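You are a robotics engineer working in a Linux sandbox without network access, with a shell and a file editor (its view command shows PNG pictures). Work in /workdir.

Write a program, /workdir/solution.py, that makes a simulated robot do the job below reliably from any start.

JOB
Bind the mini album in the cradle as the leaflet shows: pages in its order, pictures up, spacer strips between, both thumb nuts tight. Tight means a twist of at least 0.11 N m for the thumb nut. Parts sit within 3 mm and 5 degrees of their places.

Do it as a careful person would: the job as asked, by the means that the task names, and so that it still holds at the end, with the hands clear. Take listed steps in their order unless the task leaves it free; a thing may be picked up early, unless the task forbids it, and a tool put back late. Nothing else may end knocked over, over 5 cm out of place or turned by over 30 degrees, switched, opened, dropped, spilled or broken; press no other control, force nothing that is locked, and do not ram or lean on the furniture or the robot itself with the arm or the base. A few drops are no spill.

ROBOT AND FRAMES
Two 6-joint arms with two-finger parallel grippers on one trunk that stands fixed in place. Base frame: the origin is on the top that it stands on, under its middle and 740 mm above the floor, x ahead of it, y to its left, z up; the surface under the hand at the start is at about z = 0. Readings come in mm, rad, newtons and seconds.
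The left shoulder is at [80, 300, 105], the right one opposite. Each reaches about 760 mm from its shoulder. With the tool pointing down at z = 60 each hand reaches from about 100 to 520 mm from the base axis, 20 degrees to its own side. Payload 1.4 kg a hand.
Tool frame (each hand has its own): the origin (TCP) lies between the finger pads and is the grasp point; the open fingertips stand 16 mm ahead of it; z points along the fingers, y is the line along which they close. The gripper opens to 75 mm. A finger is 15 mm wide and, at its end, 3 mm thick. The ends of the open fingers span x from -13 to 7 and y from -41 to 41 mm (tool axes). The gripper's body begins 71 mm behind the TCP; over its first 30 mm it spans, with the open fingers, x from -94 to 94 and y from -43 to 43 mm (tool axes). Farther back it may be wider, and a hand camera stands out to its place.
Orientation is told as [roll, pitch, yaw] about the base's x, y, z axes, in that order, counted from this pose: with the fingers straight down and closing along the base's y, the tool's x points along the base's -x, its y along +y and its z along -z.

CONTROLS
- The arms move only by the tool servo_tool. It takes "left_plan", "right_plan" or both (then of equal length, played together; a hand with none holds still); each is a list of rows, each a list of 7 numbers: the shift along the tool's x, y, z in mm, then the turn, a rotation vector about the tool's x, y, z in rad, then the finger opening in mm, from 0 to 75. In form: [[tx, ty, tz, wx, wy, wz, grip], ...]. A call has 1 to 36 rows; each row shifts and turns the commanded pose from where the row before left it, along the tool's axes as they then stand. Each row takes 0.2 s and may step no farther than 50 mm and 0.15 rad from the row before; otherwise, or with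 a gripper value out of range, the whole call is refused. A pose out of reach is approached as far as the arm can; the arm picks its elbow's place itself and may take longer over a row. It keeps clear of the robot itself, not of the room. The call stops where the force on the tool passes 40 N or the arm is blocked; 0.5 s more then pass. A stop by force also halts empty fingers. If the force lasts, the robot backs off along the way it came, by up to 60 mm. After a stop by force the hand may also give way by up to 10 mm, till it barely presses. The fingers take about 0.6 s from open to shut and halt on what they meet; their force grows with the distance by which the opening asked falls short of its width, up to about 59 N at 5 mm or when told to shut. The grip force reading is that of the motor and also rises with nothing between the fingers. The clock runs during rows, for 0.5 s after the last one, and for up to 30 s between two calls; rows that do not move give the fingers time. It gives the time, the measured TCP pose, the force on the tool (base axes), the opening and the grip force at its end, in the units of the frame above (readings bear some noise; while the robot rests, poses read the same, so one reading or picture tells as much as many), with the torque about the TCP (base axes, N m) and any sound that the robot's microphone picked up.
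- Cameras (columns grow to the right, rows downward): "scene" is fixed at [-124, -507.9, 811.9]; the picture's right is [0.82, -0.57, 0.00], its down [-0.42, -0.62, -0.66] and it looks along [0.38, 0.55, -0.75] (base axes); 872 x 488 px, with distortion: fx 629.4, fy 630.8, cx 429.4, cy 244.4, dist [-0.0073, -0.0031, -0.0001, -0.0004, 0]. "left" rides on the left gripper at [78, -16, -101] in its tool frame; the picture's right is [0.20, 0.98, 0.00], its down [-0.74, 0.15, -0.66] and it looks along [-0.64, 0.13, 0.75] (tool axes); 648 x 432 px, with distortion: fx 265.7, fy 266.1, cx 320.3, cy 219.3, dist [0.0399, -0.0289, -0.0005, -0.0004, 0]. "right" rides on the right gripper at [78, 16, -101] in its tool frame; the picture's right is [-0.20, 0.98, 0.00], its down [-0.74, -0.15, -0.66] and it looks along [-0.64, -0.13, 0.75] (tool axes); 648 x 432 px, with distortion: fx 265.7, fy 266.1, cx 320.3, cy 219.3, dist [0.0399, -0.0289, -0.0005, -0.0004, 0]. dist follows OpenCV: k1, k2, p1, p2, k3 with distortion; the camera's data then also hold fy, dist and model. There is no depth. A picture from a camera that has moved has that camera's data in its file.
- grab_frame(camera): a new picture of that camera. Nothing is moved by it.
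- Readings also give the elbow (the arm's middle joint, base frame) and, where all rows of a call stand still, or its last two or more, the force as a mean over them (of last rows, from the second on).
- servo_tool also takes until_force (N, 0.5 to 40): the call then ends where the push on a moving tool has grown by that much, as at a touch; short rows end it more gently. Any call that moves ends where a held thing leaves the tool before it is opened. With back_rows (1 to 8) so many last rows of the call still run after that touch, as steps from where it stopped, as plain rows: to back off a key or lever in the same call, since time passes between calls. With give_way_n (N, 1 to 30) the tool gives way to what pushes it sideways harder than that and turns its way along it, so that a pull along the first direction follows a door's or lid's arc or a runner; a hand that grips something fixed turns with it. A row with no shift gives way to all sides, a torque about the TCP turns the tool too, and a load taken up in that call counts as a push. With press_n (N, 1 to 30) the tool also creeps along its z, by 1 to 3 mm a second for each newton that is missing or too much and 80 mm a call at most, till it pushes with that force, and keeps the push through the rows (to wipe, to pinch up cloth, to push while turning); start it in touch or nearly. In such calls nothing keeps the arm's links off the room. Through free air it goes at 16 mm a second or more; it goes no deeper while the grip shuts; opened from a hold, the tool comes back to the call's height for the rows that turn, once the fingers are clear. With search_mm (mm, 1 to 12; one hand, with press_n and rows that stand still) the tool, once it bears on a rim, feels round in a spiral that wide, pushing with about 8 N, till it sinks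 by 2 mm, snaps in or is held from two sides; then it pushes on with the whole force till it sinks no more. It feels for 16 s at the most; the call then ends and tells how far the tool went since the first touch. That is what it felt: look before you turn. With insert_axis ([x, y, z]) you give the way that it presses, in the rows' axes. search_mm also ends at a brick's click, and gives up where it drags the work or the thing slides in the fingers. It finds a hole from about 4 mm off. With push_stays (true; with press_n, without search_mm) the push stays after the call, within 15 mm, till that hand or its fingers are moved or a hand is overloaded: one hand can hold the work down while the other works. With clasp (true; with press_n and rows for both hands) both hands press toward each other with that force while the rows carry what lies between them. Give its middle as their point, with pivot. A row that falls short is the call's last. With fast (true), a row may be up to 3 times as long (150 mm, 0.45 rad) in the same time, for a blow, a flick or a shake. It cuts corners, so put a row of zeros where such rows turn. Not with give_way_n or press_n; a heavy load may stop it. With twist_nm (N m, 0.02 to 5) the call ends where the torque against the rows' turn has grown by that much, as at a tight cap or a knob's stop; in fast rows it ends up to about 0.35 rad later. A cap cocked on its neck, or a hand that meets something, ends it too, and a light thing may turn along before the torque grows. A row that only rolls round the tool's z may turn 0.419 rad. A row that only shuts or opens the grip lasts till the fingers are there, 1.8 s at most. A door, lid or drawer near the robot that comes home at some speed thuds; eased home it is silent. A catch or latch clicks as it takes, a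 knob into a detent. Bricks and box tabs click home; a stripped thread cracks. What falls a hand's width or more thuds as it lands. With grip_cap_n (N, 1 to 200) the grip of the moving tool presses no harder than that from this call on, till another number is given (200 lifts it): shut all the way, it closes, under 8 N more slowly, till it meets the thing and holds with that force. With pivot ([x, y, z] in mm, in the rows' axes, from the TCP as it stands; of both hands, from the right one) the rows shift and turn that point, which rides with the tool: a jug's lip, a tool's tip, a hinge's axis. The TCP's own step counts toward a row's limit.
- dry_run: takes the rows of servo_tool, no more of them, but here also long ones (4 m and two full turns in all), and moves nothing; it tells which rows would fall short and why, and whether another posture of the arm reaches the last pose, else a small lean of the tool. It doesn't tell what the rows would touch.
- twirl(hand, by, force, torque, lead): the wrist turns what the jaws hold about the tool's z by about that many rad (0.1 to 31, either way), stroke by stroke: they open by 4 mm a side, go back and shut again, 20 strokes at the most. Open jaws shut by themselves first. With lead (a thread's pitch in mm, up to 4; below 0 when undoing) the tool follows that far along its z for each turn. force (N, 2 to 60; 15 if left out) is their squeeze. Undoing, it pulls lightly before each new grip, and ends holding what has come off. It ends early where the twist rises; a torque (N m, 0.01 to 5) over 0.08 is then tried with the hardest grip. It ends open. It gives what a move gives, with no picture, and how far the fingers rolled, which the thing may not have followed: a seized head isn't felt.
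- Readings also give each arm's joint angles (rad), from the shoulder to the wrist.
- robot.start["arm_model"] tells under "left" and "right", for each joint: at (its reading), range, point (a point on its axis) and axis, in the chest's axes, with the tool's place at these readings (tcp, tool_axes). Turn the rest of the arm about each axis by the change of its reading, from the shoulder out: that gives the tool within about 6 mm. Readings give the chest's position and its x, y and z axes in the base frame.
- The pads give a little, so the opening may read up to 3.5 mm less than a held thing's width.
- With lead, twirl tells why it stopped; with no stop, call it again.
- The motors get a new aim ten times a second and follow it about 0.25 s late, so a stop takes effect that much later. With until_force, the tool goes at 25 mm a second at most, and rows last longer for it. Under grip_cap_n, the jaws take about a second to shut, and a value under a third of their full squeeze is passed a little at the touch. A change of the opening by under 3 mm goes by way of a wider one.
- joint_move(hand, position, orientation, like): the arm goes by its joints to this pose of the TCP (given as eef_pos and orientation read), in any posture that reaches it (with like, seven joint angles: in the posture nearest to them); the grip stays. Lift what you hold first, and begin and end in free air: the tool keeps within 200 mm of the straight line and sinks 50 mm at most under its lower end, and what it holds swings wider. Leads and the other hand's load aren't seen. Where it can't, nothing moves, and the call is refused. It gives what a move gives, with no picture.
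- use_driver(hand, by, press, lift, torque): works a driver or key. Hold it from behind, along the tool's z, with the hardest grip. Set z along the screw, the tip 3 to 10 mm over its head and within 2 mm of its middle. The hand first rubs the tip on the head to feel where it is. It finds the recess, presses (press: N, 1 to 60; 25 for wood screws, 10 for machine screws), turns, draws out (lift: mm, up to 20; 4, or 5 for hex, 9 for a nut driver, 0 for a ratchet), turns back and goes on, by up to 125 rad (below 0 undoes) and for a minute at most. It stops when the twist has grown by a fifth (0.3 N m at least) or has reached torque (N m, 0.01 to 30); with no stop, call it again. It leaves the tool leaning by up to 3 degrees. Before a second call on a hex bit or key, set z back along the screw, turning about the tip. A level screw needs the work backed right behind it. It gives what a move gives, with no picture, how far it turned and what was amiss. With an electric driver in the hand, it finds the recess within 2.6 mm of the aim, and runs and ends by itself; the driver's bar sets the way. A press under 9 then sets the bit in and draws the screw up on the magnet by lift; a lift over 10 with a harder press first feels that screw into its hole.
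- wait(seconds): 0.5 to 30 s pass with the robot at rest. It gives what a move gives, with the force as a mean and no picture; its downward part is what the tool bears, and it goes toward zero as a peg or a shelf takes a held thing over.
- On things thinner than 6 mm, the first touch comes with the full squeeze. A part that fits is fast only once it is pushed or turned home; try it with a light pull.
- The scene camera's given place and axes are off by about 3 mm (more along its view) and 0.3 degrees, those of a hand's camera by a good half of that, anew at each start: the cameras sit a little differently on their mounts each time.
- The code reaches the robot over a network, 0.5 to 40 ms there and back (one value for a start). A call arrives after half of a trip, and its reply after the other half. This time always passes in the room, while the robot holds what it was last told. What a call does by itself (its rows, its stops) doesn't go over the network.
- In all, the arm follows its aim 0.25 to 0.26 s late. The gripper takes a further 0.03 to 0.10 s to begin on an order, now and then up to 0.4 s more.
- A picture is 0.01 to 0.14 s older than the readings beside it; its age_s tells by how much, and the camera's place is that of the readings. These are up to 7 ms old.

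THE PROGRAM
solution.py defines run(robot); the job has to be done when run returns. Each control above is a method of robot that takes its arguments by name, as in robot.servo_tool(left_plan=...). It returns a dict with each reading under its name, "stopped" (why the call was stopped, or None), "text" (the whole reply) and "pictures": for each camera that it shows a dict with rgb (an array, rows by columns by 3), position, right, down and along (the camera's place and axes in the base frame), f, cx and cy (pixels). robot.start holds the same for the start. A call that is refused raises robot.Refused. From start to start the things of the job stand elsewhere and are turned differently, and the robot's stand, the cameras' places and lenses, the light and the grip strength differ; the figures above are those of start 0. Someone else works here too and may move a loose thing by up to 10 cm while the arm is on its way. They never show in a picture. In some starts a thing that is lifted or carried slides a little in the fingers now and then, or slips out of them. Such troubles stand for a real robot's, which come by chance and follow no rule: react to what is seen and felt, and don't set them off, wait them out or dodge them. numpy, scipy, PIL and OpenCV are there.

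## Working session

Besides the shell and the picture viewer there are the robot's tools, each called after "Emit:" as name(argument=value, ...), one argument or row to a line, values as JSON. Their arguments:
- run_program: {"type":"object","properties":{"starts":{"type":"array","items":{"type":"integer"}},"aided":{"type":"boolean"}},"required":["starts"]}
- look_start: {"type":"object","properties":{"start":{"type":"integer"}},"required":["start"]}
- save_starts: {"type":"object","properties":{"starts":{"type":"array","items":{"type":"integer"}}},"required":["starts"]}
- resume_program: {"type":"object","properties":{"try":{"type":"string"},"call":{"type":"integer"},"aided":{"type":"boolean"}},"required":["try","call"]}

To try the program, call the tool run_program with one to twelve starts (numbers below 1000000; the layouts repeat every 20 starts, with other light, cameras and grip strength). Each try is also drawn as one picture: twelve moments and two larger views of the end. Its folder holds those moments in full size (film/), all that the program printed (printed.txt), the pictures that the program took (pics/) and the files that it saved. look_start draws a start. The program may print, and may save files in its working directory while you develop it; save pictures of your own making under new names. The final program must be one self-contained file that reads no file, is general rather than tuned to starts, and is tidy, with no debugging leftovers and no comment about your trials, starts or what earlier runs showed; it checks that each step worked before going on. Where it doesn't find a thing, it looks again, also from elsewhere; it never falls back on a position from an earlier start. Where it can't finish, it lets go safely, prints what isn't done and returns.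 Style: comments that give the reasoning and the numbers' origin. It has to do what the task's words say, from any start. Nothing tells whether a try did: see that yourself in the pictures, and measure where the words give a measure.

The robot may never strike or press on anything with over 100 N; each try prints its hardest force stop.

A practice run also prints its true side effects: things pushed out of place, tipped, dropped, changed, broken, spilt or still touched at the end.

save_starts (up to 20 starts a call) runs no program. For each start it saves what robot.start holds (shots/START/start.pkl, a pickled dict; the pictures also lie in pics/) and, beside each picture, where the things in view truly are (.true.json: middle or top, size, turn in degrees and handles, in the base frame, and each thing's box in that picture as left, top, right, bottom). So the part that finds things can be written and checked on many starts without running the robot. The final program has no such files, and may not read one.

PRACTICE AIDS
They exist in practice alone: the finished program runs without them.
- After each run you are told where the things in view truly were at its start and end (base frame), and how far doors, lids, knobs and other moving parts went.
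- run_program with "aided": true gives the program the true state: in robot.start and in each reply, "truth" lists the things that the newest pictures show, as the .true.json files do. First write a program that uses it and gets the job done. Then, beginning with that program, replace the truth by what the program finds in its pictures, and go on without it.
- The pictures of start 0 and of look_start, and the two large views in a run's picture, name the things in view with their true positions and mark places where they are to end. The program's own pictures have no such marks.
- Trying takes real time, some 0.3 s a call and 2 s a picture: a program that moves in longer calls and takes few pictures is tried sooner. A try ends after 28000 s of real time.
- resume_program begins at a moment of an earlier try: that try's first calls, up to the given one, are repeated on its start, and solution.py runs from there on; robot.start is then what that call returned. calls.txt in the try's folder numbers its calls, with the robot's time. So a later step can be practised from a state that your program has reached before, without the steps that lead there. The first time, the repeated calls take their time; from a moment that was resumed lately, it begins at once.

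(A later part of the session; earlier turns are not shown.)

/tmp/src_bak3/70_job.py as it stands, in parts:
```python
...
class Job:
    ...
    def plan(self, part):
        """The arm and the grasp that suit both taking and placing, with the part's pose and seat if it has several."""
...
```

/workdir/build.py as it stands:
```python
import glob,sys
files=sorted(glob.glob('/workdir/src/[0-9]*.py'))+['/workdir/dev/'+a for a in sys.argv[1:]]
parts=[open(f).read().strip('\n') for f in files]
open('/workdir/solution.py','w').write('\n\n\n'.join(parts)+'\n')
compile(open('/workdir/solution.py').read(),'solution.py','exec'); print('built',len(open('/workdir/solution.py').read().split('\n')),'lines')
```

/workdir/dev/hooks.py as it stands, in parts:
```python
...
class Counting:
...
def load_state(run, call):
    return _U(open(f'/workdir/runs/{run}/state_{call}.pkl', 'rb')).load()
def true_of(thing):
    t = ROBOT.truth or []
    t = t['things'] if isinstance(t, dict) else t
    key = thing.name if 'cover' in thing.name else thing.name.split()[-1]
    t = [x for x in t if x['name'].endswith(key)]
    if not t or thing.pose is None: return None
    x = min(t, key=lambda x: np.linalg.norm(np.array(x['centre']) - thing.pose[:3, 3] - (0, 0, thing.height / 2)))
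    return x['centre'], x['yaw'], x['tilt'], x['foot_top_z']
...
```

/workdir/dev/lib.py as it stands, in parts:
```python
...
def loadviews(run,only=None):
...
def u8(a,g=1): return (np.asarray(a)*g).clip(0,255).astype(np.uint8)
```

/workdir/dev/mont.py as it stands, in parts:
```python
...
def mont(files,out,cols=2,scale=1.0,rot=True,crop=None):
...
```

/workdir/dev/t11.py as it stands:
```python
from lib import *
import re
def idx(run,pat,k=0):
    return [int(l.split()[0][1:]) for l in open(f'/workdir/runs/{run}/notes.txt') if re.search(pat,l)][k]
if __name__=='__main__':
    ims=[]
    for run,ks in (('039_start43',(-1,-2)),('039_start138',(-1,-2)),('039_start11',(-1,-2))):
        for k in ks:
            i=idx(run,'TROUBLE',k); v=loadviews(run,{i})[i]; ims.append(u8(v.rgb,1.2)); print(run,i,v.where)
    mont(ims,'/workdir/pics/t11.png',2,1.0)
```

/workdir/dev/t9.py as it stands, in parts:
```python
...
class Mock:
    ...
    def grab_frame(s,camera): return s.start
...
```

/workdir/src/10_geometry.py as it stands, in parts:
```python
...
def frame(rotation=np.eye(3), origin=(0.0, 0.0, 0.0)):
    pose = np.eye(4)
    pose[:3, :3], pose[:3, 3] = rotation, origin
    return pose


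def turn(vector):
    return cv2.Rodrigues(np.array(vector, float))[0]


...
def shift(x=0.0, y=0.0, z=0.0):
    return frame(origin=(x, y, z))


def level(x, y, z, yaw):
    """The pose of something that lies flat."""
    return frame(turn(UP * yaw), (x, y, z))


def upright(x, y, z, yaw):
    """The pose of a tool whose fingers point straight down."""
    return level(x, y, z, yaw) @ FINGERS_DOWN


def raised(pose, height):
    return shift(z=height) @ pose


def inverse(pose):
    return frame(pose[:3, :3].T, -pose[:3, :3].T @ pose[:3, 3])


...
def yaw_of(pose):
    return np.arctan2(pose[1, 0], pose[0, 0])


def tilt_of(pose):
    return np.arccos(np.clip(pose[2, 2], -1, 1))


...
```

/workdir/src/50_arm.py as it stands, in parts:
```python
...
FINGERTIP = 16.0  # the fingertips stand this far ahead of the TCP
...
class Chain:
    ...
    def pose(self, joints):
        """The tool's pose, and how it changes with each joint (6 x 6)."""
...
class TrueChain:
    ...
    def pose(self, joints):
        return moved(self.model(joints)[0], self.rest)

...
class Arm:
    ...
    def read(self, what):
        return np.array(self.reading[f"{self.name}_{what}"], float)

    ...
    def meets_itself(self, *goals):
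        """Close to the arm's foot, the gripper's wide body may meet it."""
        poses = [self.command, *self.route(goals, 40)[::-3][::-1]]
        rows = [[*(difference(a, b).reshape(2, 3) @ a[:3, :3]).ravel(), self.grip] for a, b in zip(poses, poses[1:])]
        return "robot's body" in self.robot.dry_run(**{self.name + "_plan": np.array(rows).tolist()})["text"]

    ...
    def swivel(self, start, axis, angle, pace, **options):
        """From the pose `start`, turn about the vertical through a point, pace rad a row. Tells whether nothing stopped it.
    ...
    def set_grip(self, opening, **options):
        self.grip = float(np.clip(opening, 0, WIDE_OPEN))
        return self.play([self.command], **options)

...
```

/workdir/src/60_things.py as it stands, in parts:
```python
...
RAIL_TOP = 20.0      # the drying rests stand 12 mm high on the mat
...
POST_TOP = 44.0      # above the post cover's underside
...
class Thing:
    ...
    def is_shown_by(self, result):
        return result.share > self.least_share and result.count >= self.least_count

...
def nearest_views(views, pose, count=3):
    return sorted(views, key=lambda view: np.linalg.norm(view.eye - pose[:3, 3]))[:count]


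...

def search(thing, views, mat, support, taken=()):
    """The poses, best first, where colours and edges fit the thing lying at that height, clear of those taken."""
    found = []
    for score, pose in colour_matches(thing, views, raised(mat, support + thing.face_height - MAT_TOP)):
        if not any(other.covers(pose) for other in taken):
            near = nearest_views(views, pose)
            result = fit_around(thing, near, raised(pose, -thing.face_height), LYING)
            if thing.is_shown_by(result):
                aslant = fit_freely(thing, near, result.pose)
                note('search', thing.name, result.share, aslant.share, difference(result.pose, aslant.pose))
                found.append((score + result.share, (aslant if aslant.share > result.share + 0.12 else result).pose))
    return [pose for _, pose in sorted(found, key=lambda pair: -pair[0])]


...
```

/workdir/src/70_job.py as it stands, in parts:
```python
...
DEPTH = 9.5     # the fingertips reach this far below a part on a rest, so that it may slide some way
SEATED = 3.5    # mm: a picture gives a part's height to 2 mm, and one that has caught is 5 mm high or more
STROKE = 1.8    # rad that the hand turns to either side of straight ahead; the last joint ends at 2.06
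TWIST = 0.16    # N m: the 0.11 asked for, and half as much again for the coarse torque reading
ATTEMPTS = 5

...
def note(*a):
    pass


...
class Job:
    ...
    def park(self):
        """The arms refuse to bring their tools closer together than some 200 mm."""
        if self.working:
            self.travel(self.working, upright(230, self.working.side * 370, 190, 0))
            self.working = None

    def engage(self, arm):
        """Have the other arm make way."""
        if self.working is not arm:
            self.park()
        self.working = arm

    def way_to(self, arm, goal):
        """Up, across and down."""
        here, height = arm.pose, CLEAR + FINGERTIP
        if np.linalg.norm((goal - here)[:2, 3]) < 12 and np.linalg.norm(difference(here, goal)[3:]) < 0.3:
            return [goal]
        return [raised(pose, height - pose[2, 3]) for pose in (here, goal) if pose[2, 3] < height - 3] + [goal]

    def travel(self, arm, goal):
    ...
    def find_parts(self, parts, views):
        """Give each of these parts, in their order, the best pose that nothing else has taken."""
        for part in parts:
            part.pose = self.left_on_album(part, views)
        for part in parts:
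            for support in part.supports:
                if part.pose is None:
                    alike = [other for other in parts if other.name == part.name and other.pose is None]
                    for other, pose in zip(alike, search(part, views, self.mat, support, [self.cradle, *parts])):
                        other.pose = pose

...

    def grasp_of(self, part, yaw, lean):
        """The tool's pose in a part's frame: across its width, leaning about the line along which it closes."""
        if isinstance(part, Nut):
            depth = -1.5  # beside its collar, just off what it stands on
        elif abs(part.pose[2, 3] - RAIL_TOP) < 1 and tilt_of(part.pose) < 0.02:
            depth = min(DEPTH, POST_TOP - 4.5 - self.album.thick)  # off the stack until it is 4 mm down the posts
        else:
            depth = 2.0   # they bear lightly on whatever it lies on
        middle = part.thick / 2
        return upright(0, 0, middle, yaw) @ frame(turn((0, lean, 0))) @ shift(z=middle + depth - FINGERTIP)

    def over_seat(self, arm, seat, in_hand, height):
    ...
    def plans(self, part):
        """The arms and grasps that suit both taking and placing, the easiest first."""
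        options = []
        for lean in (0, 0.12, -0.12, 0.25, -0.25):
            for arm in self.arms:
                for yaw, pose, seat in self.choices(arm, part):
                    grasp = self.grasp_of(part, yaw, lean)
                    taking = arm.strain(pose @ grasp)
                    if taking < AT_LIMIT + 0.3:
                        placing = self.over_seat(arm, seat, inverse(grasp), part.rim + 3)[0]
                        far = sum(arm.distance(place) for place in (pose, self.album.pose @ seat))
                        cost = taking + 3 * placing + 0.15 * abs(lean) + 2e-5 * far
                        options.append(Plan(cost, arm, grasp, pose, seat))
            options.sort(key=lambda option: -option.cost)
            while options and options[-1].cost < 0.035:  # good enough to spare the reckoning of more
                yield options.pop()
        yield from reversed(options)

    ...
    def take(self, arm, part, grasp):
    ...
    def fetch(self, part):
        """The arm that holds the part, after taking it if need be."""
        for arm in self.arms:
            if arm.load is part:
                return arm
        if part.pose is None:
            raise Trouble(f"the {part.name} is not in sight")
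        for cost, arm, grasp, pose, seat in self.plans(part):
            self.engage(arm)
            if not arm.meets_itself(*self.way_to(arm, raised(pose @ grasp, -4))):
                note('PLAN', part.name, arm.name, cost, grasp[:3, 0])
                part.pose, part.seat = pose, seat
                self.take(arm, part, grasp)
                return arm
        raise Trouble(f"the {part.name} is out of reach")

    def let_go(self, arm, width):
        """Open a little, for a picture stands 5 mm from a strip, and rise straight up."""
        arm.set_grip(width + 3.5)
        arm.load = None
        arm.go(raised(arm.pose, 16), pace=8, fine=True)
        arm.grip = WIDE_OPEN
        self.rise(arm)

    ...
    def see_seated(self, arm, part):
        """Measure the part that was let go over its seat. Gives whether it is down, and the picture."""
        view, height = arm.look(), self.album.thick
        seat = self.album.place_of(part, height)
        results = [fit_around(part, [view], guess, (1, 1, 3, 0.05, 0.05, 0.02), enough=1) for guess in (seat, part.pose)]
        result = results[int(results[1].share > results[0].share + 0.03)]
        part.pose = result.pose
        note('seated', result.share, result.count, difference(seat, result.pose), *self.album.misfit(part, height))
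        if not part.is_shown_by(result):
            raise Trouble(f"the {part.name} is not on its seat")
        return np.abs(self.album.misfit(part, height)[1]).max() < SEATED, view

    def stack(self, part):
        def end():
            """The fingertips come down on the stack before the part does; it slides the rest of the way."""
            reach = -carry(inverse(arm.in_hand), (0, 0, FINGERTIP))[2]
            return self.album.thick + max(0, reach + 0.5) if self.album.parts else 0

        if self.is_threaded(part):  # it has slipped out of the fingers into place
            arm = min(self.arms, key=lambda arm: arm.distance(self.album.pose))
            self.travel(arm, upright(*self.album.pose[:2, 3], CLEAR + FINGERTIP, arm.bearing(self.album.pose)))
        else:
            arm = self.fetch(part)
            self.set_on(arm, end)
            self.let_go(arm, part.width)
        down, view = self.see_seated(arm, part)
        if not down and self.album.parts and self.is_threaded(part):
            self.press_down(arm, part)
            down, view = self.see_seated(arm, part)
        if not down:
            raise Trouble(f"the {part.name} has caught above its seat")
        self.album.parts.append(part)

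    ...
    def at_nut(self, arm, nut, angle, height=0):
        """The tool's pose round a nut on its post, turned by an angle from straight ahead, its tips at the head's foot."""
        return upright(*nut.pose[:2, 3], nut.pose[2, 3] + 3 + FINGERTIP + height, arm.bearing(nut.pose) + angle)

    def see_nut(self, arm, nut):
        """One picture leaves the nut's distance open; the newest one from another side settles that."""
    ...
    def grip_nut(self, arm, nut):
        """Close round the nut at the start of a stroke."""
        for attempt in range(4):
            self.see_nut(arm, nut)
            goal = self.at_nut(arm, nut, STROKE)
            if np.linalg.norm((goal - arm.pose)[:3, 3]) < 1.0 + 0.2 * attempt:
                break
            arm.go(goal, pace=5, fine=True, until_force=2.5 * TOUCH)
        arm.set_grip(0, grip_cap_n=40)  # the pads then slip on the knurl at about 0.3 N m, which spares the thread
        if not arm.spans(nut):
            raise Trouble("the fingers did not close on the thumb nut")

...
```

View /workdir/pics/t11.png

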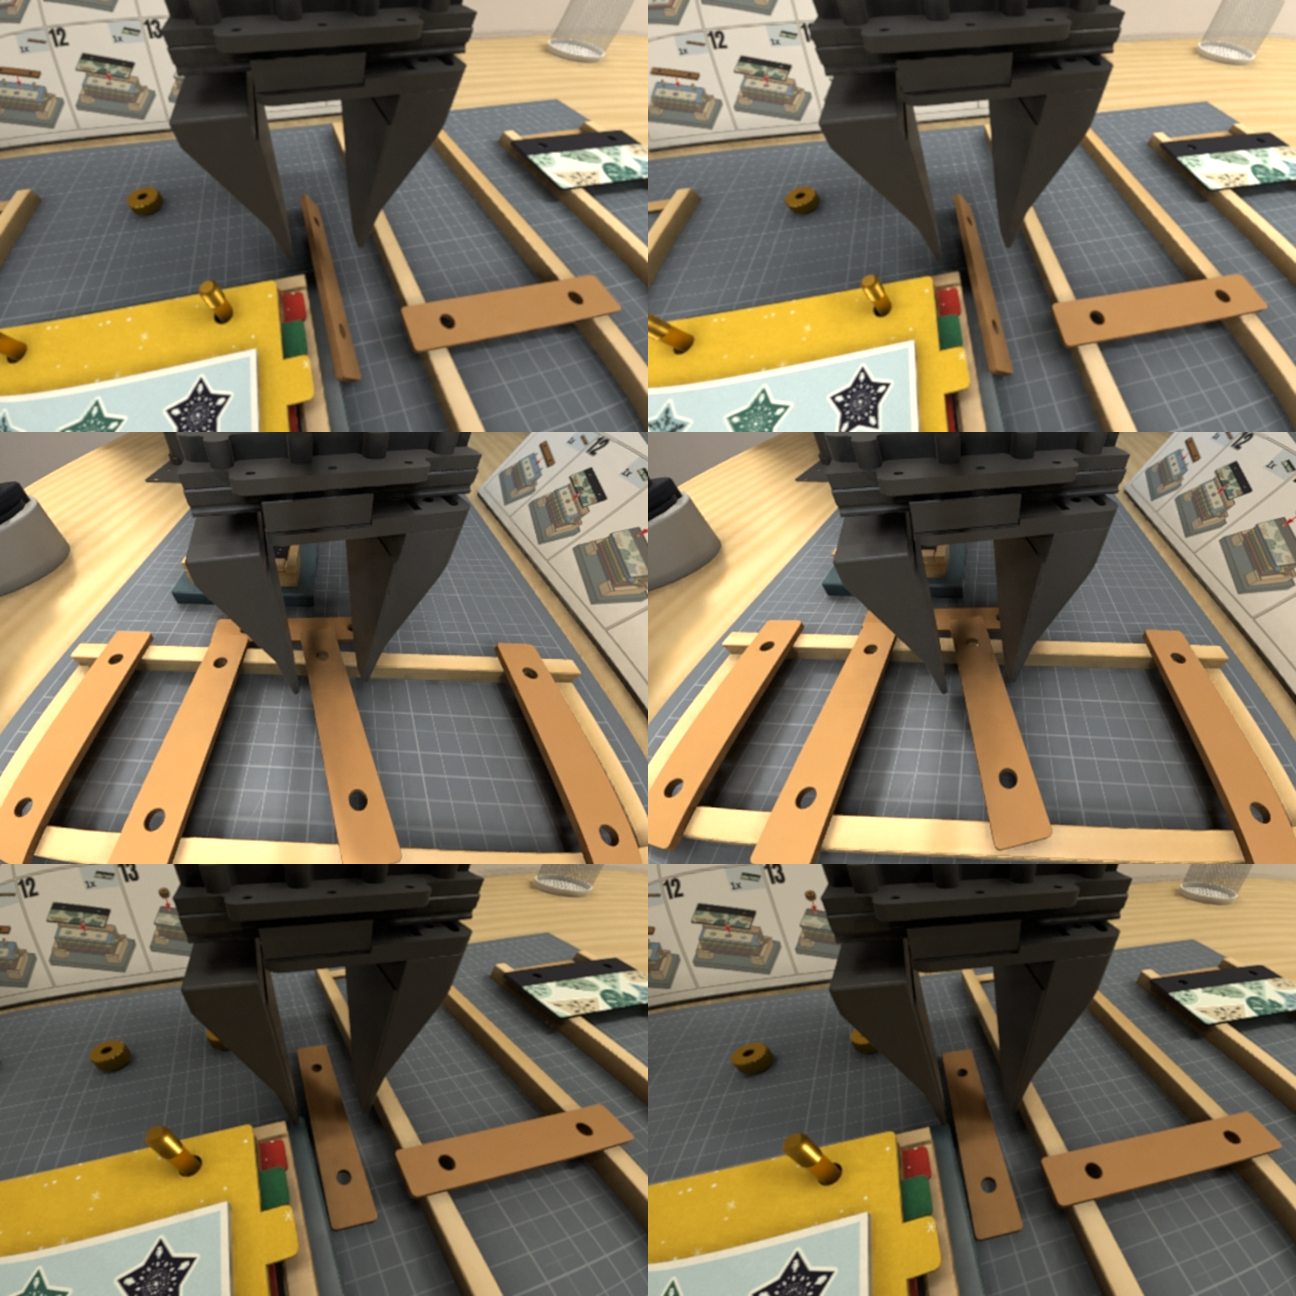

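```bash
cd /workdir; awk '/^#76 /' runs/039_start138/notes.txt | cut -c1-330; echo; awk '/DROP blue/{f=1} f' runs/039_start16/notes.txt | grep -v "search [sptr]" | head -8 | cut -c1-260; echo; awk '/DROP thumb/{f=1} f' runs/039_start10/notes.txt | grep -v "search\|found\| true " | sed -n '1,34p' | cut -c1-170
```

```text
#76 c190 347s cradle 0.87 608 [ 0.16 2.71 0.09 -0.01 -0.04 0.89]
#76 c190 347s search patterned cover 0.93 0.93 [ 0.03 -0. -0.01 0.01 0.44 0.02]
#76 c190 347s search red page 0.96 0.96 [-0.02 0.04 0.12 -0.07 -0.37 0.01]
#76 c190 347s search yellow page 0.97 0.97 [-0.08 0.05 0.29 0.05 -0.15 0.03]
#76 c190 347s search green page 1.00 1.00 [ 0.03 0.05 0.15 0.16 0. -0.03]
#76 c190 347s search blue page 0.98 0.98 [-0.01 -0.01 0. -0.11 0.25 0.01]
#76 c190 347s search spacer strip 0.99 0.99 [ 0.26 0.06 -0.23 0.67 -1.81 0.36]
#76 c190 347s search spacer strip 0.99 0.99 [-0.23 0.11 -0.31 0.06 1.66 -0.03]
#76 c190 347s search spacer strip 0.98 0.97 [-0.2 0.12 -0.35 0.34 2.1 -0.04]
#76 c190 347s search spacer strip 0.97 0.96 [ 0.1 -0.08 0.28 0.63 -2.48 -0.03]
#76 c190 347s search spacer strip 0.65 0.63 [ 0.08 -0.23 0.54 0.77 -2.56 0. ]
#76 c190 347s search spacer strip 0.64 0.64 [-0.16 0.45 -0.12 -0.7 2.02 0.09]
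#76 c190 347s search thumb nut 0.98 0.98 [ 0.1 0.11 -0.38 -0. 0. -0. ]
#76 c190 347s search thumb nut 0.96 0.96 [ 0.18 -0.01 -0.41 -0. 0. -0. ]
#76 c190 347s found [('patterned cover', [336.0, -294.0, 20.0]), ('red page', [335.0, 186.0, 20.0]), ('yellow page', [335.0, 336.0, 20.0]), ('green page', [225.0, 336.0, 20.0]), ('blue page', [225.0, 186.0, 20.0]), ('spacer strip', [399.0, -146.0, 20.0]), ('spacer strip', [183.0, -149.0, 20.0]), ('spacer strip', [237.0, -148.0, 
#76 c192 361s PLAN spacer strip right 0.01 [ 1. -0. 0.]

#147 c345 422s DROP blue page 0.60 ([231.0, 16.0, 54.0], -90.0, 1, [51.0, 58.0])
#147 c346 424s TROUBLE the blue page has slipped out of the fingers
#153 c364 449s cradle 0.93 256 [ 0.71 -0.07 0.12 0.03 0. -0.1 ]
#153 c364 449s left on album blue page 0.35 214 [-0.02 0.18 -1.13 -2.26 -0.85 0.61]
#153 c364 449s found [('patterned cover', [334.0, -294.0, 20.0]), ('spacer strip', [398.0, -144.0, 20.0]), ('thumb nut', [360.0, -14.0, 8.0]), ('thumb nut', [360.0, 56.0, 8.0]), ('blue page', None)]
#165 c390 491s cradle 0.93 285 [ 0.03 -0.01 0.17 -0. 0. 0.01]
#165 c390 491s found [('patterned cover', [334.0, -294.0, 20.0]), ('spacer strip', [398.0, -144.0, 20.0]), ('thumb nut', [360.0, -14.0, 8.0]), ('thumb nut', [360.0, 56.0, 8.0]), ('blue page', None)]
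#165 c390 491s TROUBLE the blue page is not to be found

#208 c513 626s DROP thumb nut 0.56 ([303.0, -15.0, 14.0], -11.0, 180, [8.0, 20.0])
#208 c514 628s TROUBLE the thumb nut has slipped out of the fingers
#214 c531 647s cradle 0.74 305 [-0.7 -0.14 -0.05 -0. -0.03 0.1 ]
#214 c531 647s left on album thumb nut 0.38 127 [-0.24 0.37 4.72 -0.41 -0.55 -0.01]
#214 c532 647s PLAN thumb nut left 0.01 [-1. 0. 0.]
#215 c534 653s lying thumb nut True 0.89 66 [-0.29 0.16 0.02 -0. -0. -0. ]
#216 c536 655s lying thumb nut True 0.77 66 [-0.06 0.31 0.01 -0. -0. 0. ]
#216 c536 655s grasp error [ 0.63 0.48 -5.83] [0.7 0.5 2. ]
#217 c538 656s lying thumb nut True 0.68 60 [ 0.35 -0.63 0. 0. -0. 0. ]
#217 c538 656s grasp error [ 1.57 0.39 -1.71] [ 2.7 -3.9 7.8]
#218 c540 657s lying thumb nut True 0.70 60 [-0.02 -0.01 0. 0. -0. 0. ]
#218 c540 657s grasp error [ 1.54 0.36 -1.7 ] [ 3.1 -3.7 8.6]
#218 c541 659s shut 18.70 26.7
#219 c542 659s held thumb nut True 0.54 28 [-0.19 -0.54 -0. -0. -0. -0. ] 18.70 [-1.3 2.2 7.7]
#220 c544 660s held thumb nut True 0.55 29 [ 0. 0.03 0.64 0. -0. -0. ] 18.70 [ 0.5 0.8 -2.2]
#221 c546 663s held thumb nut True 0.59 29 [ 0. 0.07 0.28 0. -0. 0. ] 18.70 [ 3.7 -4.8 1.4]
#221 c546 663s album True 0.90 146 0.80 40 [ 0.31 0.16 -0. 0. 0. 0.12] [-0.17 0.25]
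#222 c548 664s held thumb nut True 0.48 29 [ 0. 0.02 1.47 0. -0. -0. ] 18.60 [-1.2 1.9 0.5]
#222 c548 664s guide 1.80 [54.49] False
#223 c550 666s held thumb nut True 0.48 29 [ 0. 0.02 -0.77 -0. -0. -0. ] 18.60 [ 0.5 -1.9 1.7]
#223 c550 666s guide 1.07 [48.84] False
#224 c552 668s held thumb nut True 0.52 29 [ 0. 0.04 0.95 0. -0. 0. ] 18.60 [ 0.6 -0.4 1.1]
#224 c552 668s guide 0.71 [50.3] False
#225 c554 669s held thumb nut True 0.41 29 [ 0. 0.02 -0.16 0. -0. -0. ] 18.60 [ 0.5 -2. 0.9]
#225 c554 669s guide 1.16 [48.75] False
#226 c556 671s held thumb nut True 0.41 29 [ 0. 0.01 -0.19 0. -0. -0. ] 18.60 [ 2.9 -3.7 0.5]
#226 c556 671s guide 1.45 [49.06] False
#227 c558 673s held thumb nut True 0.38 29 [ 0. -0.01 -0.24 -0. -0. -0. ] 18.60 [ 2.8 -2. 1.7]
#227 c558 673s guide 0.44 [50.26] False
#228 c560 674s held thumb nut True 0.55 29 [ 0. 0.05 0.65 0. -0. -0. ] 18.60 [ 0.8 -0.5 2.3]
#228 c560 674s guide 0.44 [41.82] False
#229 c566 687s nut True 1 0.61 66 [-35.04 18.74 41.45] [-34.02 19.57 79.97]
#230 c568 691s nut True 2 0.59 132 [-35.37 18.33 42.44] [-35.86 18.87 79.5 ]
#231 c570 693s nut True 2 0.63 132 [-35.3 18.32 42.26] [-36.28 18.49 63.83]
```

```bash
cd /workdir/dev; python - <<'EOF'
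from t11 import *
i=idx('039_start16','TROUBLE the blue page is not',0); V=loadviews('039_start16',set(range(i-17,i+1)))
p=level(135,82,8,0); vs=nearest_views([v for v in V if v is not None],p,4); print([(v.index,v.sure) for v in vs], [(t['centre'],t['yaw'],t['tilt']) for v in vs for t in v.truth if 'page' in t['name'] and t['centre'][0]<200][:1])
j=idx('039_start10','did not come down',0); W=loadviews('039_start10',{j,j-3})
mont([u8(v.rgb,1.2) for v in vs]+[u8(W[j].rgb,1.2),u8(W[j-3].rgb,1.2)],'/workdir/pics/t11.png',3,0.8)
EOF
```

```text
[(162, True), (153, True), (161, True), (156, True)] [([135.0, 82.0, 11.0], -88.0, 180)]
```

View /workdir/pics/t11.png

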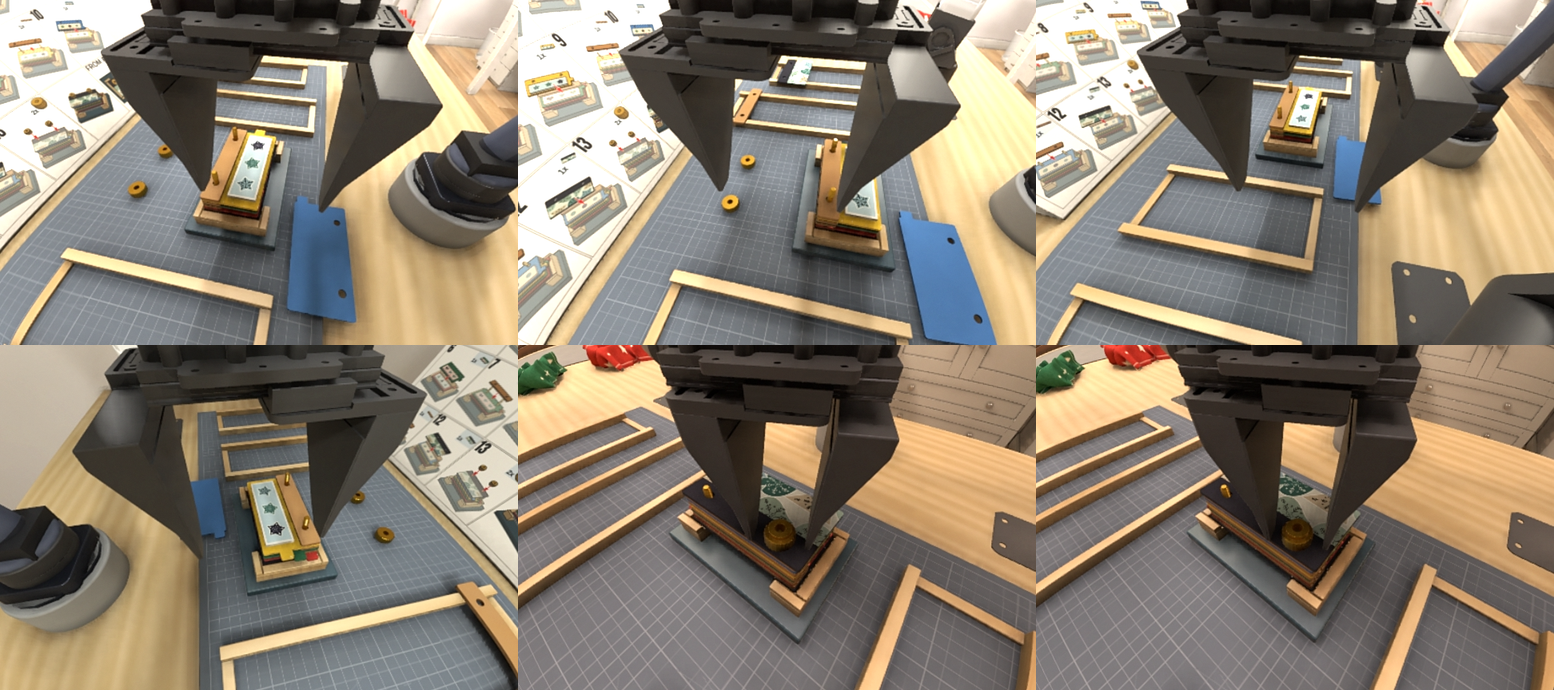

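```bash
cd /workdir; python - <<'EOF'
import glob,re,collections,numpy as np
D=collections.defaultdict(list)
for f in glob.glob('runs/03[5-9]_start*/notes.txt'):
    for l in open(f):
        m=re.match(r'#(\d+) c\d+ \d+s search (.*?) (\d\.\d\d) (\d\.\d\d)',l)
        if m: D[m[2].split()[-1] if 'cover' not in m[2] else m[2], int(m[1])<12].append(float(m[3]))
for k,v in sorted(D.items()): print(k,len(v),np.sort(v)[:14])
EOF
grep -B6 -A3 "TROUBLE the thumb nut is no longer" runs/039_start12/notes.txt | cut -c1-200 | head -12; grep "^#.* found" runs/039_start12/notes.txt | sed 's/.*\((.thumb nut[^)]*), (.thumb nut[^)]*)\).*/\1/' | cut -c1-120
```

```text
('cradle', True) 16 [0.69 0.72 0.72 0.79 0.82 0.83 0.87 0.88 0.88 0.89 0.9  0.9  0.91 0.92]
('nut', False) 145 [0.52 0.52 0.52 0.53 0.53 0.56 0.56 0.56 0.56 0.57 0.58 0.59 0.59 0.61]
('nut', True) 34 [0.52 0.53 0.91 0.92 0.93 0.94 0.94 0.94 0.94 0.94 0.94 0.95 0.95 0.95]
('page', False) 103 [0.68 0.71 0.77 0.79 0.8  0.83 0.84 0.85 0.85 0.93 0.93 0.95 0.95 0.95]
('page', True) 62 [0.92 0.93 0.95 0.95 0.95 0.96 0.96 0.96 0.96 0.96 0.96 0.96 0.96 0.96]
('patterned cover', False) 108 [0.62 0.62 0.62 0.63 0.63 0.63 0.63 0.63 0.63 0.64 0.64 0.64 0.64 0.64]
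('patterned cover', True) 27 [0.64 0.64 0.65 0.65 0.65 0.68 0.68 0.69 0.7  0.72 0.72 0.9  0.9  0.92]
('post cover', False) 4 [0.81 0.85 0.85 0.87]
('post cover', True) 16 [0.78 0.81 0.85 0.85 0.86 0.87 0.88 0.88 0.89 0.89 0.89 0.9  0.9  0.91]
('strip', False) 144 [0.63 0.63 0.63 0.64 0.64 0.64 0.64 0.65 0.65 0.66 0.67 0.71 0.73 0.74]
('strip', True) 80 [0.9  0.93 0.93 0.93 0.93 0.94 0.94 0.94 0.94 0.94 0.94 0.95 0.95 0.95]
#219 c530 676s seated 0.91 206 [-0.77 0.44 -0.69 2.73 -0.98 -0.13] 0.87 [0.13 0.41]
#219 c530 676s TRUE ([240.0, 10.0, 65.0], -15.0, 2, [63.0, 68.0]) [240.05 10.08 63.85]
#219 c530 676s STATE 530 thumb nut
#219 c532 682s PLAN thumb nut left 0.01 [-1. 0. 0.]
#220 c534 686s lying thumb nut True 0.94 66 [ 0.13 0.02 -0. -0. 0. 0. ]
#221 c536 688s lying thumb nut True 0.36 50 [-7.01 -0.6 0. 0. -0. 0. ]
#221 c536 688s TROUBLE the thumb nut is no longer where it was
#227 c553 712s cradle 0.77 306 [-0.78 0.12 -0.4 0.05 -0.09 0.33]
#227 c553 712s search thumb nut 0.93 0.95 [ 0.14 0.08 -0.34 -0. 0. -0. ]
#227 c553 712s search thumb nut 0.96 0.98 [ 0.07 -0.07 -0.33 -0. -0. -0. ]
('thumb nut', [360.0, -15.0, 8.0]), ('thumb nut', [360.0, 55.0, 8.0])
('thumb nut', [360.0, -15.0, 8.0]), ('thumb nut', [360.0, 55.0, 8.0])
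('thumb nut', [360.0, -15.0, 8.0]), ('thumb nut', [360.0, 55.0, 8.0])
('thumb nut', [360.0, 55.0, 8.0]), ('thumb nut', [360.0, -15.0, 8.0])
('thumb nut', [360.0, -15.0, 8.0]), ('thumb nut', [360.0, 55.0, 8.0])
('thumb nut', [399.0, -71.0, 8.0]), ('thumb nut', [360.0, 55.0, 8.0])
#287 c713 944s found [('thumb nut', [347.0, -52.0, 8.0])]
```

```bash
cd /workdir; python - <<'EOF'
import glob,re
for f in sorted(glob.glob('runs/035_start*/notes.txt'))+['runs/039_start12/notes.txt']:
    out=[];last=None;pend=None;stop=False
    for l in open(f):
        if 'STATE' in l and 'nut' in l: out.append('|'); last=None; pend=None
        if 'STOP' in l and 'torque' in l: stop=True
        m=re.search(r'turned \[(.*?)\] \[(.*?)\] (\S+)',l)
        if m: pend=(stop,float(m[1].split()[2]),float(m[3])); stop=False
        m=re.search(r' true \(\[.*?\], (\S+?),',l)
        if m:
            y=float(m[1])
            if pend and pend[0] and last is not None: out.append('nut%+d hand%+d M%.2f;'%((y-last+180)%360-180,pend[2]*57.3,pend[1]))
            pend=None; last=y
    print(f[5:16],' '.join(out))
EOF
```

```text
035_start20 | nut-177 hand-172 M-0.05; nut-2 hand+8 M0.06; | nut+176 hand-175 M-0.01; nut-2 hand+1 M-0.02; | nut-3 hand+13 M-0.06; nut-3 hand+15 M0.00;
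035_start35 | nut+170 hand-157 M0.00; nut-2 hand+1 M-0.04; | nut+171 hand-166 M-0.06; nut-1 hand+1 M0.02; | nut-11 hand+8 M-0.04; nut-2 hand+6 M0.00;
035_start37 | nut+178 hand-167 M-0.05; nut-2 hand+1 M-0.06; | nut+168 hand-167 M-0.10; nut-3 hand+8 M0.04; | nut+0 hand+5 M-0.16; nut-2 hand+1 M-0.01;
035_start40 | nut-50 hand+53 M-0.08; nut-2 hand+2 M-0.08; | nut+159 hand-159 M-0.13; nut-1 hand+1 M-0.06; | nut-14 hand+13 M-0.04; nut-2 hand+10 M0.04;
035_start41 | nut+177 hand-176 M-0.08; nut-2 hand+1 M-0.10; | nut+172 hand-169 M-0.06; nut-2 hand+2 M-0.08; | nut-6 hand+5 M-0.18; nut-2 hand+1 M-0.07;
035_start42 | nut+174 hand-174 M-0.08; nut-1 hand+2 M-0.04; | nut+171 hand-170 M-0.10; nut-1 hand+1 M0.02; | nut-6 hand+9 M-0.14; nut-1 hand+1 M-0.01;
035_start43 
035_start44 | nut+177 hand-169 M0.00; nut-2 hand+2 M0.00; | nut+176 hand-167 M-0.06; nut-2 hand+1 M-0.09; nut-5 hand+5 M-0.16; nut-1 hand+1 M-0.04; | nut-10 hand+10 M-0.14; nut-2 hand+1 M0.00;
039_start12 | nut+175 hand-175 M-0.07; nut-1 hand+1 M-0.04; | nut+172 hand-171 M-0.05; nut-2 hand+1 M0.02; | nut-11 hand+10 M-0.16; nut-1 hand+1 M-0.05;
```

```bash
cd /workdir; cat dev/resume0.py | head -30; ls runs/039_start12/ | grep state | sort -t_ -k2 -n | tail -3; tail -5 runs/039_start12/calls.txt | cut -c1-150
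cat > dev/twist0.py <<'EOF'
def run(robot):
    global ROBOT
    ROBOT = Counting(robot, 849)
    job = load_state('039_start12', 849)
    for a in job.arms: a.reading = robot.start
    for nut in job.nuts:
        arm = job.left
        arm.grip, nut.views = nut.width + 14, ()
        job.travel(arm, job.at_nut(arm, nut, 0, 20)); job.see_nut(arm, nut)
        job.travel(arm, job.at_nut(arm, nut, STROKE, 20))
        job.grip_nut(arm, nut)
        for held in (1, 0):
            start = frame(arm.pose[:3, :3], np.r_[nut.pose[:2, 3], arm.pose[2, 3]]); out = []
            for k in range(14 if held else 6):
                arm.swivel(level(*nut.pose[:3, 3], -0.03 * k) @ shift(*-nut.pose[:3, 3]) @ start, nut.pose[:3, 3], -0.03, 0.04)
                r = ROBOT.wait(seconds=0.6); m = r['left_moment'][2]
                ROBOT.grab_frame(camera='left')
                out.append('%d:%.2f/%s' % (round(np.degrees(yaw_of(inverse(start) @ arm.pose))), m, true_of(nut)[1]))
                if held and abs(m) > 0.36: break
            print('held' if held else 'free', ' '.join(out))
            arm.set_grip(nut.width + 14)
        job.let_go(arm, nut.width + 8)
    job.park()
EOF
python build.py hooks.py twist0.py
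```

```text
RUN, CALL = '027_start22', 189
_play = Arm.play
def _logged_play(self, poses, **o):
    r = _play(self, poses, **o)
    note('play', self.name, r, len(poses), poses[-1][:3, 3], self.read('eef_pos'), self.read('joint angles'), [l for l in self.reading['text'].split('\n') if ':' not in l[:22] or 'short' in l])
    return r
Arm.play = _logged_play
def run(robot):
    global ROBOT
    ROBOT = Counting(robot, CALL)
    job = load_state(RUN, CALL)
    try:
        for a in job.arms: a.reading = robot.start
        note('x', job.left.read('eef_pos'), job.right.read('eef_pos'), job.working.name, job.right.chain.low.tolist(), job.right.chain.high.tolist())
        job.fetch(job.strips[2])
    except Exception:
        print(traceback.format_exc()[-600:])
    save_log()
state_676.pkl
state_827.pkl
state_849.pkl
845 1153.3 s grab_frame
846 1154.3 s servo_tool
847 1155.4 s servo_tool
848 1156.2 s servo_tool
849 1158.9 s servo_tool
built 1927 lines
```

Emit:
resume_program(
  try="039_start12",
  call=849,
  aided=true,
)

```text
start 12: the program ran to its end; ended at 1274 s after 149 calls; force stops 0; side effects: none; picture: runs/040_start12/film.png
truly, at the start (base frame, mm): binding cradle middle [240.0, 9.0, 23.0], turned 165.0 degrees; post cover middle [225.0, -295.0, 42.0], turned -90.0 degrees; spacer strip middle [182.0, -145.0, 22.0], turned -89.0 degrees; album page middle [335.0, 181.0, 23.0], turned -87.0 degrees; spacer strip middle [236.0, -145.0, 22.0], turned -92.0 degrees; album page middle [225.0, 331.0, 23.0], turned -89.0 degrees; spacer strip middle [290.0, -145.0, 22.0], turned -90.0 degrees; album page middle [335.0, 331.0, 23.0], turned -91.0 degrees; spacer strip middle [344.0, -145.0, 22.0], turned -88.0 degrees; album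 page middle [225.0, 181.0, 23.0], turned -93.0 degrees; spacer strip middle [398.0, -145.0, 22.0], turned -91.0 degrees; patterned cover middle [335.0, -295.0, 22.0], turned -92.0 degrees; thumb nut middle [360.0, 55.0, 14.0], turned 90.0 degrees; thumb nut middle [360.0, -15.0, 14.0], turned 90.0 degrees; drying rest middle [280.0, 335.0, 14.0], turned -90.0 degrees; drying rest middle [280.0, -295.0, 14.0], turned -90.0 degrees
truly, at the end (base frame, mm): binding cradle middle [240.0, 9.0, 23.0], turned 165.0 degrees; post cover middle [240.0, 9.0, 54.0], turned -16.0 degrees; album page middle [245.0, 8.0, 42.0], turned -16.0 degrees; album page middle [245.0, 7.0, 48.0], turned -16.0 degrees; album page middle [245.0, 7.0, 55.0], turned -16.0 degrees; album page middle [245.0, 8.0, 61.0], turned -16.0 degrees; patterned cover middle [240.0, 9.0, 66.0], turned -16.0 degrees; thumb nut middle [212.0, 37.0, 74.0], turned 10.0 degrees; thumb nut middle [279.0, 17.0, 74.0], turned 55.0 degrees; drying rest middle [280.0, 335.0, 14.0], turned -90.0 degrees; drying rest middle [280.0, -295.0, 14.0], turned -90.0 degrees; drying rest middle [280.0, 185.0, 14.0], turned -90.0 degrees; drying rest middle [290.0, -145.0, 14.0], turned -90.0 degrees; napkin middle [208.0, -732.0, 23.0], its own corners [[228.0, -704.0, 2.0], [259.0, -773.0, 20.0], [283.0, -785.0, 47.0], [115.0, -799.0, 0.0]], 27% lying open; project board middle [290.0, 20.0, 4.0], turned -90.0 degrees; pen pot middle [595.0, -535.0, 49.0], turned 90.0 degrees
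held 1:0.16/17.0 2:0.18/17.0 3:0.22/16.0 5:0.21/16.0 7:0.15/16.0 9:0.13/16.0 11:0.15/15.0 12:0.20/15.0 14:0.16/15.0 16:0.21/14.0 17:0.26/14.0 19:0.24/13.0 20:0.25/11.0 22:0.25/11.0
free 1:0.04/11.0 3:0.06/11.0 5:0.04/11.0 7:0.06/11.0 8:0.04/11.0 10:0.03/11.0
held 0:0.16/74.0 2:0.21/73.0 3:0.21/71.0 5:0.20/70.0 7:0.22/68.0 8:0.25/66.0 10:0.21/65.0 12:0.20/63.0 13:0.28/62.0 15:0.24/60.0 17:0.27/58.0 18:0.25/57.0 20:0.28/56.0 22:0.28/55.0
free 1:0.06/55.0 3:0.02/55.0 5:0.07/55.0 6:0.01/55.0 8:0.02/55.0 10:0.08/55.0
```

```bash
cd /workdir; cat > dev/twist0.py <<'EOF'
def run(robot):
    global ROBOT
    ROBOT = Counting(robot, 849)
    job = load_state('039_start12', 849)
    for a in job.arms: a.reading = robot.start
    for nut, cap in zip(job.nuts, (40, 200)):
        arm = job.left
        arm.grip, nut.views = nut.width + 14, ()
        job.travel(arm, job.at_nut(arm, nut, 0, 20)); job.see_nut(arm, nut)
        job.travel(arm, job.at_nut(arm, nut, STROKE, 20))
        job.grip_nut(arm, nut)
        arm.set_grip(0, grip_cap_n=cap)
        start = frame(arm.pose[:3, :3], np.r_[nut.pose[:2, 3], arm.pose[2, 3]]); out = []
        for k in range(30):
            arm.swivel(level(*nut.pose[:3, 3], -0.08 * k) @ shift(*-nut.pose[:3, 3]) @ start, nut.pose[:3, 3], -0.08, 0.045)
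            r = ROBOT.wait(seconds=0.6); m = r['left_moment'][2]
            ROBOT.grab_frame(camera='left')
            out.append('%d:%.2f/%d/%.1f' % (round(np.degrees(yaw_of(inverse(start) @ arm.pose))), m, true_of(nut)[1], arm.opening))
        print(cap, r['left_finger_force'], ' '.join(out))
        job.let_go(arm, nut.width + 8)
    job.park()
EOF
python build.py hooks.py twist0.py
```

```text
built 1925 lines
```

Emit:
resume_program(
  try="039_start12",
  call=849,
  aided=true,
)

```text
start 12: the program ran to its end; ended at 1323 s after 208 calls; force stops 0; side effects: none; picture: runs/041_start12/film.png
truly, at the start (base frame, mm): binding cradle middle [240.0, 9.0, 23.0], turned 165.0 degrees; post cover middle [225.0, -295.0, 42.0], turned -90.0 degrees; spacer strip middle [182.0, -145.0, 22.0], turned -89.0 degrees; album page middle [335.0, 181.0, 23.0], turned -87.0 degrees; spacer strip middle [236.0, -145.0, 22.0], turned -92.0 degrees; album page middle [225.0, 331.0, 23.0], turned -89.0 degrees; spacer strip middle [290.0, -145.0, 22.0], turned -90.0 degrees; album page middle [335.0, 331.0, 23.0], turned -91.0 degrees; spacer strip middle [344.0, -145.0, 22.0], turned -88.0 degrees; album page middle [225.0, 181.0, 23.0], turned -93.0 degrees; spacer strip middle [398.0, -145.0, 22.0], turned -91.0 degrees; patterned cover middle [335.0, -295.0, 22.0], turned -92.0 degrees; thumb nut middle [360.0, 55.0, 14.0], turned 90.0 degrees; thumb nut middle [360.0, -15.0, 14.0], turned 90.0 degrees; drying rest middle [280.0, 335.0, 14.0], turned -90.0 degrees; drying rest middle [280.0, -295.0, 14.0], turned -90.0 degrees
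truly, at the end (base frame, mm): binding cradle middle [240.0, 9.0, 23.0], turned 164.0 degrees; post cover middle [240.0, 9.0, 54.0], turned -17.0 degrees; spacer strip middle [246.0, 27.0, 43.0], turned -17.0 degrees; album page middle [244.0, 8.0, 42.0], turned -17.0 degrees; spacer strip middle [246.0, 27.0, 63.0], turned -17.0 degrees; album page middle [244.0, 7.0, 48.0], turned -17.0 degrees; spacer strip middle [245.0, 27.0, 50.0], turned -17.0 degrees; album page middle [244.0, 7.0, 55.0], turned -17.0 degrees; spacer strip middle [245.0, 27.0, 56.0], turned -17.0 degrees; album page middle [244.0, 8.0, 61.0], turned -17.0 degrees; spacer strip middle [245.0, 27.0, 37.0], turned 163.0 degrees; patterned cover middle [239.0, 9.0, 66.0], turned -18.0 degrees; thumb nut middle [212.0, 37.0, 73.0], turned -7.0 degrees; thumb nut middle [279.0, 17.0, 73.0], turned 5.0 degrees; drying rest middle [280.0, 335.0, 14.0], turned -90.0 degrees; drying rest middle [280.0, -295.0, 14.0], turned -90.0 degrees
40 35.5 3:0.18/17/18.6 8:0.18/17/18.5 12:0.22/16/18.4 16:0.23/15/18.4 21:0.27/12/18.8 25:0.23/8/18.8 30:0.27/4/18.8 34:0.32/3/19.1 39:0.24/3/19.2 44:0.28/2/19.2 49:0.20/2/18.7 54:0.17/2/18.6 58:0.23/1/18.5 62:0.26/1/18.6 66:0.37/0/18.7 71:0.27/-1/18.8 76:0.29/-1/18.8 81:0.23/-2/18.7 86:0.16/-2/18.4 90:0.22/-2/18.6 94:0.24/-2/18.5 98:0.32/-3/18.9 103:0.33/-4/18.7 108:0.29/-4/18.8 113:0.24/-5/18.7 118:0.21/-5/18.5 122:0.17/-5/18.5 126:0.26/-5/18.5 131:0.37/-6/18.6 135:0.34/-7/18.9
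200 58.6 3:0.17/72/18.4 8:0.17/67/18.4 12:0.23/63/18.4 16:0.26/59/18.4 21:0.29/54/18.4 25:0.33/50/18.4 29:0.41/45/18.4 34:0.38/41/18.4 38:0.44/37/18.4 45:0.49/30/18.4 50:0.55/25/18.4 54:0.53/22/18.4 59:0.57/20/18.5 64:0.50/19/18.5 69:0.43/18/18.4 74:0.34/18/18.6 78:0.39/17/18.5 82:0.55/17/18.5 86:0.64/15/18.6 90:0.65/12/18.4 95:0.61/11/18.7 100:0.57/10/18.8 105:0.43/9/18.8 110:0.44/9/18.7 115:0.33/8/18.4 119:0.39/8/18.3 123:0.60/7/18.4 127:0.65/6/18.5 132:0.60/5/18.5 137:0.48/5/18.5
```

```bash
cd /workdir; python - <<'EOF'
def edit(p,pairs):
    s=open(p).read()
    for a,b in pairs:
        assert s.count(a)==1,(a,s.count(a)); s=s.replace(a,b)
    open(p,'w').write(s)
edit('src/70_job.py',[
('''TWIST = 0.16    # N m: the 0.11 asked for, and half as much again for the coarse torque reading
''','''TWIST = 0.29    # N m as read: twice the 0.11 asked for, plus the wrist's friction; the thread bears over 0.6
'''),
('''        arm.set_grip(0, grip_cap_n=40)  # the pads then slip on the knurl at about 0.3 N m, which spares the thread
''','''        arm.set_grip(0, grip_cap_n=60)  # the pads then slip on the knurl at 0.3 to 0.6 N m, which spares the thread
'''),
('''                    for other, pose in zip(alike, search(part, views, self.mat, support, [self.cradle, *parts])):
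''','''                    for other, pose in zip(alike, search(part, views, self.mat, support, [self.cradle, *parts], 0.1)):
'''),
('''    def grasp_of(self, part, yaw, lean):
        """The tool's pose in a part's frame: across its width, leaning about the line along which it closes."""
        if isinstance(part, Nut):
            depth = -1.5  # beside its collar, just off what it stands on
        elif abs(part.pose[2, 3] - RAIL_TOP) < 1 and tilt_of(part.pose) < 0.02:
            depth = min(DEPTH, POST_TOP - 4.5 - self.album.thick)  # off the stack until it is 4 mm down the posts
        else:
            depth = 2.0   # they bear lightly on whatever it lies on
        middle = part.thick / 2
        return upright(0, 0, middle, yaw) @ frame(turn((0, lean, 0))) @ shift(z=middle + depth - FINGERTIP)
''','''    def grasp_of(self, part, pose, yaw, lean):
        """The tool's pose in a part's frame: across its width, leaning about the line along which it closes."""
        along, middle = 0.0, part.thick / 2
        if isinstance(part, Nut):
            depth = -1.5  # the fingertips stay beside its collar, just off what it stands on
        elif abs(pose[2, 3] - RAIL_TOP) < 1 and tilt_of(pose) < 0.02:
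            depth = min(DEPTH, POST_TOP - 4.5 - self.album.thick)  # off the stack until it is 4 mm down the posts
        else:
            depth = 2.0   # they bear lightly on whatever it lies on
            if isinstance(part, Strip) and part.misses > 1:  # it fits into gaps beside the cradle where no finger does
                along = -35 * np.sign((inverse(pose) @ self.cradle.pose)[0, 3])
        return upright(along, 0, middle, yaw) @ frame(turn((0, lean, 0))) @ shift(z=middle + depth - FINGERTIP)
'''),
('grasp = self.grasp_of(part, yaw, lean)','grasp = self.grasp_of(part, pose, yaw, lean)'),
('''        for cost, arm, grasp, pose, seat in self.plans(part):
            self.engage(arm)
            if not arm.meets_itself(*self.way_to(arm, raised(pose @ grasp, -4))):
                note('PLAN', part.name, arm.name, cost, grasp[:3, 0])
                part.pose, part.seat = pose, seat
                self.take(arm, part, grasp)
                return arm
''','''        for plan in self.plans(part):
            self.engage(plan.arm)
            if not plan.arm.meets_itself(*self.way_to(plan.arm, raised(plan.pose @ plan.grasp, -4))):
                note('PLAN', part.name, plan.arm.name, plan.cost, plan.grasp[:3, 0])
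                part.pose, part.seat = plan.pose, plan.seat
                self.take(plan.arm, part, plan.grasp)
                return plan.arm
'''),
('''        """Measure the part that was let go over its seat. Gives whether it is down, and the picture."""''','''        """Measure the part that was let go over its seat. Tells whether it is down."""'''),
('''.max() < SEATED, view
''','''.max() < SEATED
'''),
('''        down, view = self.see_seated(arm, part)
        if not down and''','''        down = self.see_seated(arm, part)
        if not down and'''),
('''            down, view = self.see_seated(arm, part)''','''            down = self.see_seated(arm, part)'''),
])
edit('src/60_things.py',[
('''def search(thing, views, mat, support, taken=()):
    """The poses, best first, where colours and edges fit the thing lying at that height, clear of those taken."""
''','''def search(thing, views, mat, support, taken=(), margin=0.0):
    """The poses, best first, where colours and edges fit the thing lying at that height, clear of those taken.

    margin: by how much the fit must be better than just passable, as it is for a thing in plain view.
    """
'''),
('''            if thing.is_shown_by(result):
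                aslant''','''            if thing.is_shown_by(result) and result.share > thing.least_share + margin:
                aslant'''),
])
EOF
awk 'length>120 && !/^ *note\(/{print FILENAME": "FNR": "length}' src/*.py; python -m pyflakes --version 2>/dev/null; python -m flake8 --version 2>/dev/null; python -m pylint --version 2>/dev/null
```

```text
src/30_mat.py: 45: 122
src/30_mat.py: 97: 122
src/30_mat.py: 194: 124
src/50_arm.py: 257: 124
src/70_job.py: 175: 124
src/70_job.py: 453: 121
src/70_job.py: 485: 123
src/70_job.py: 492: 121
```

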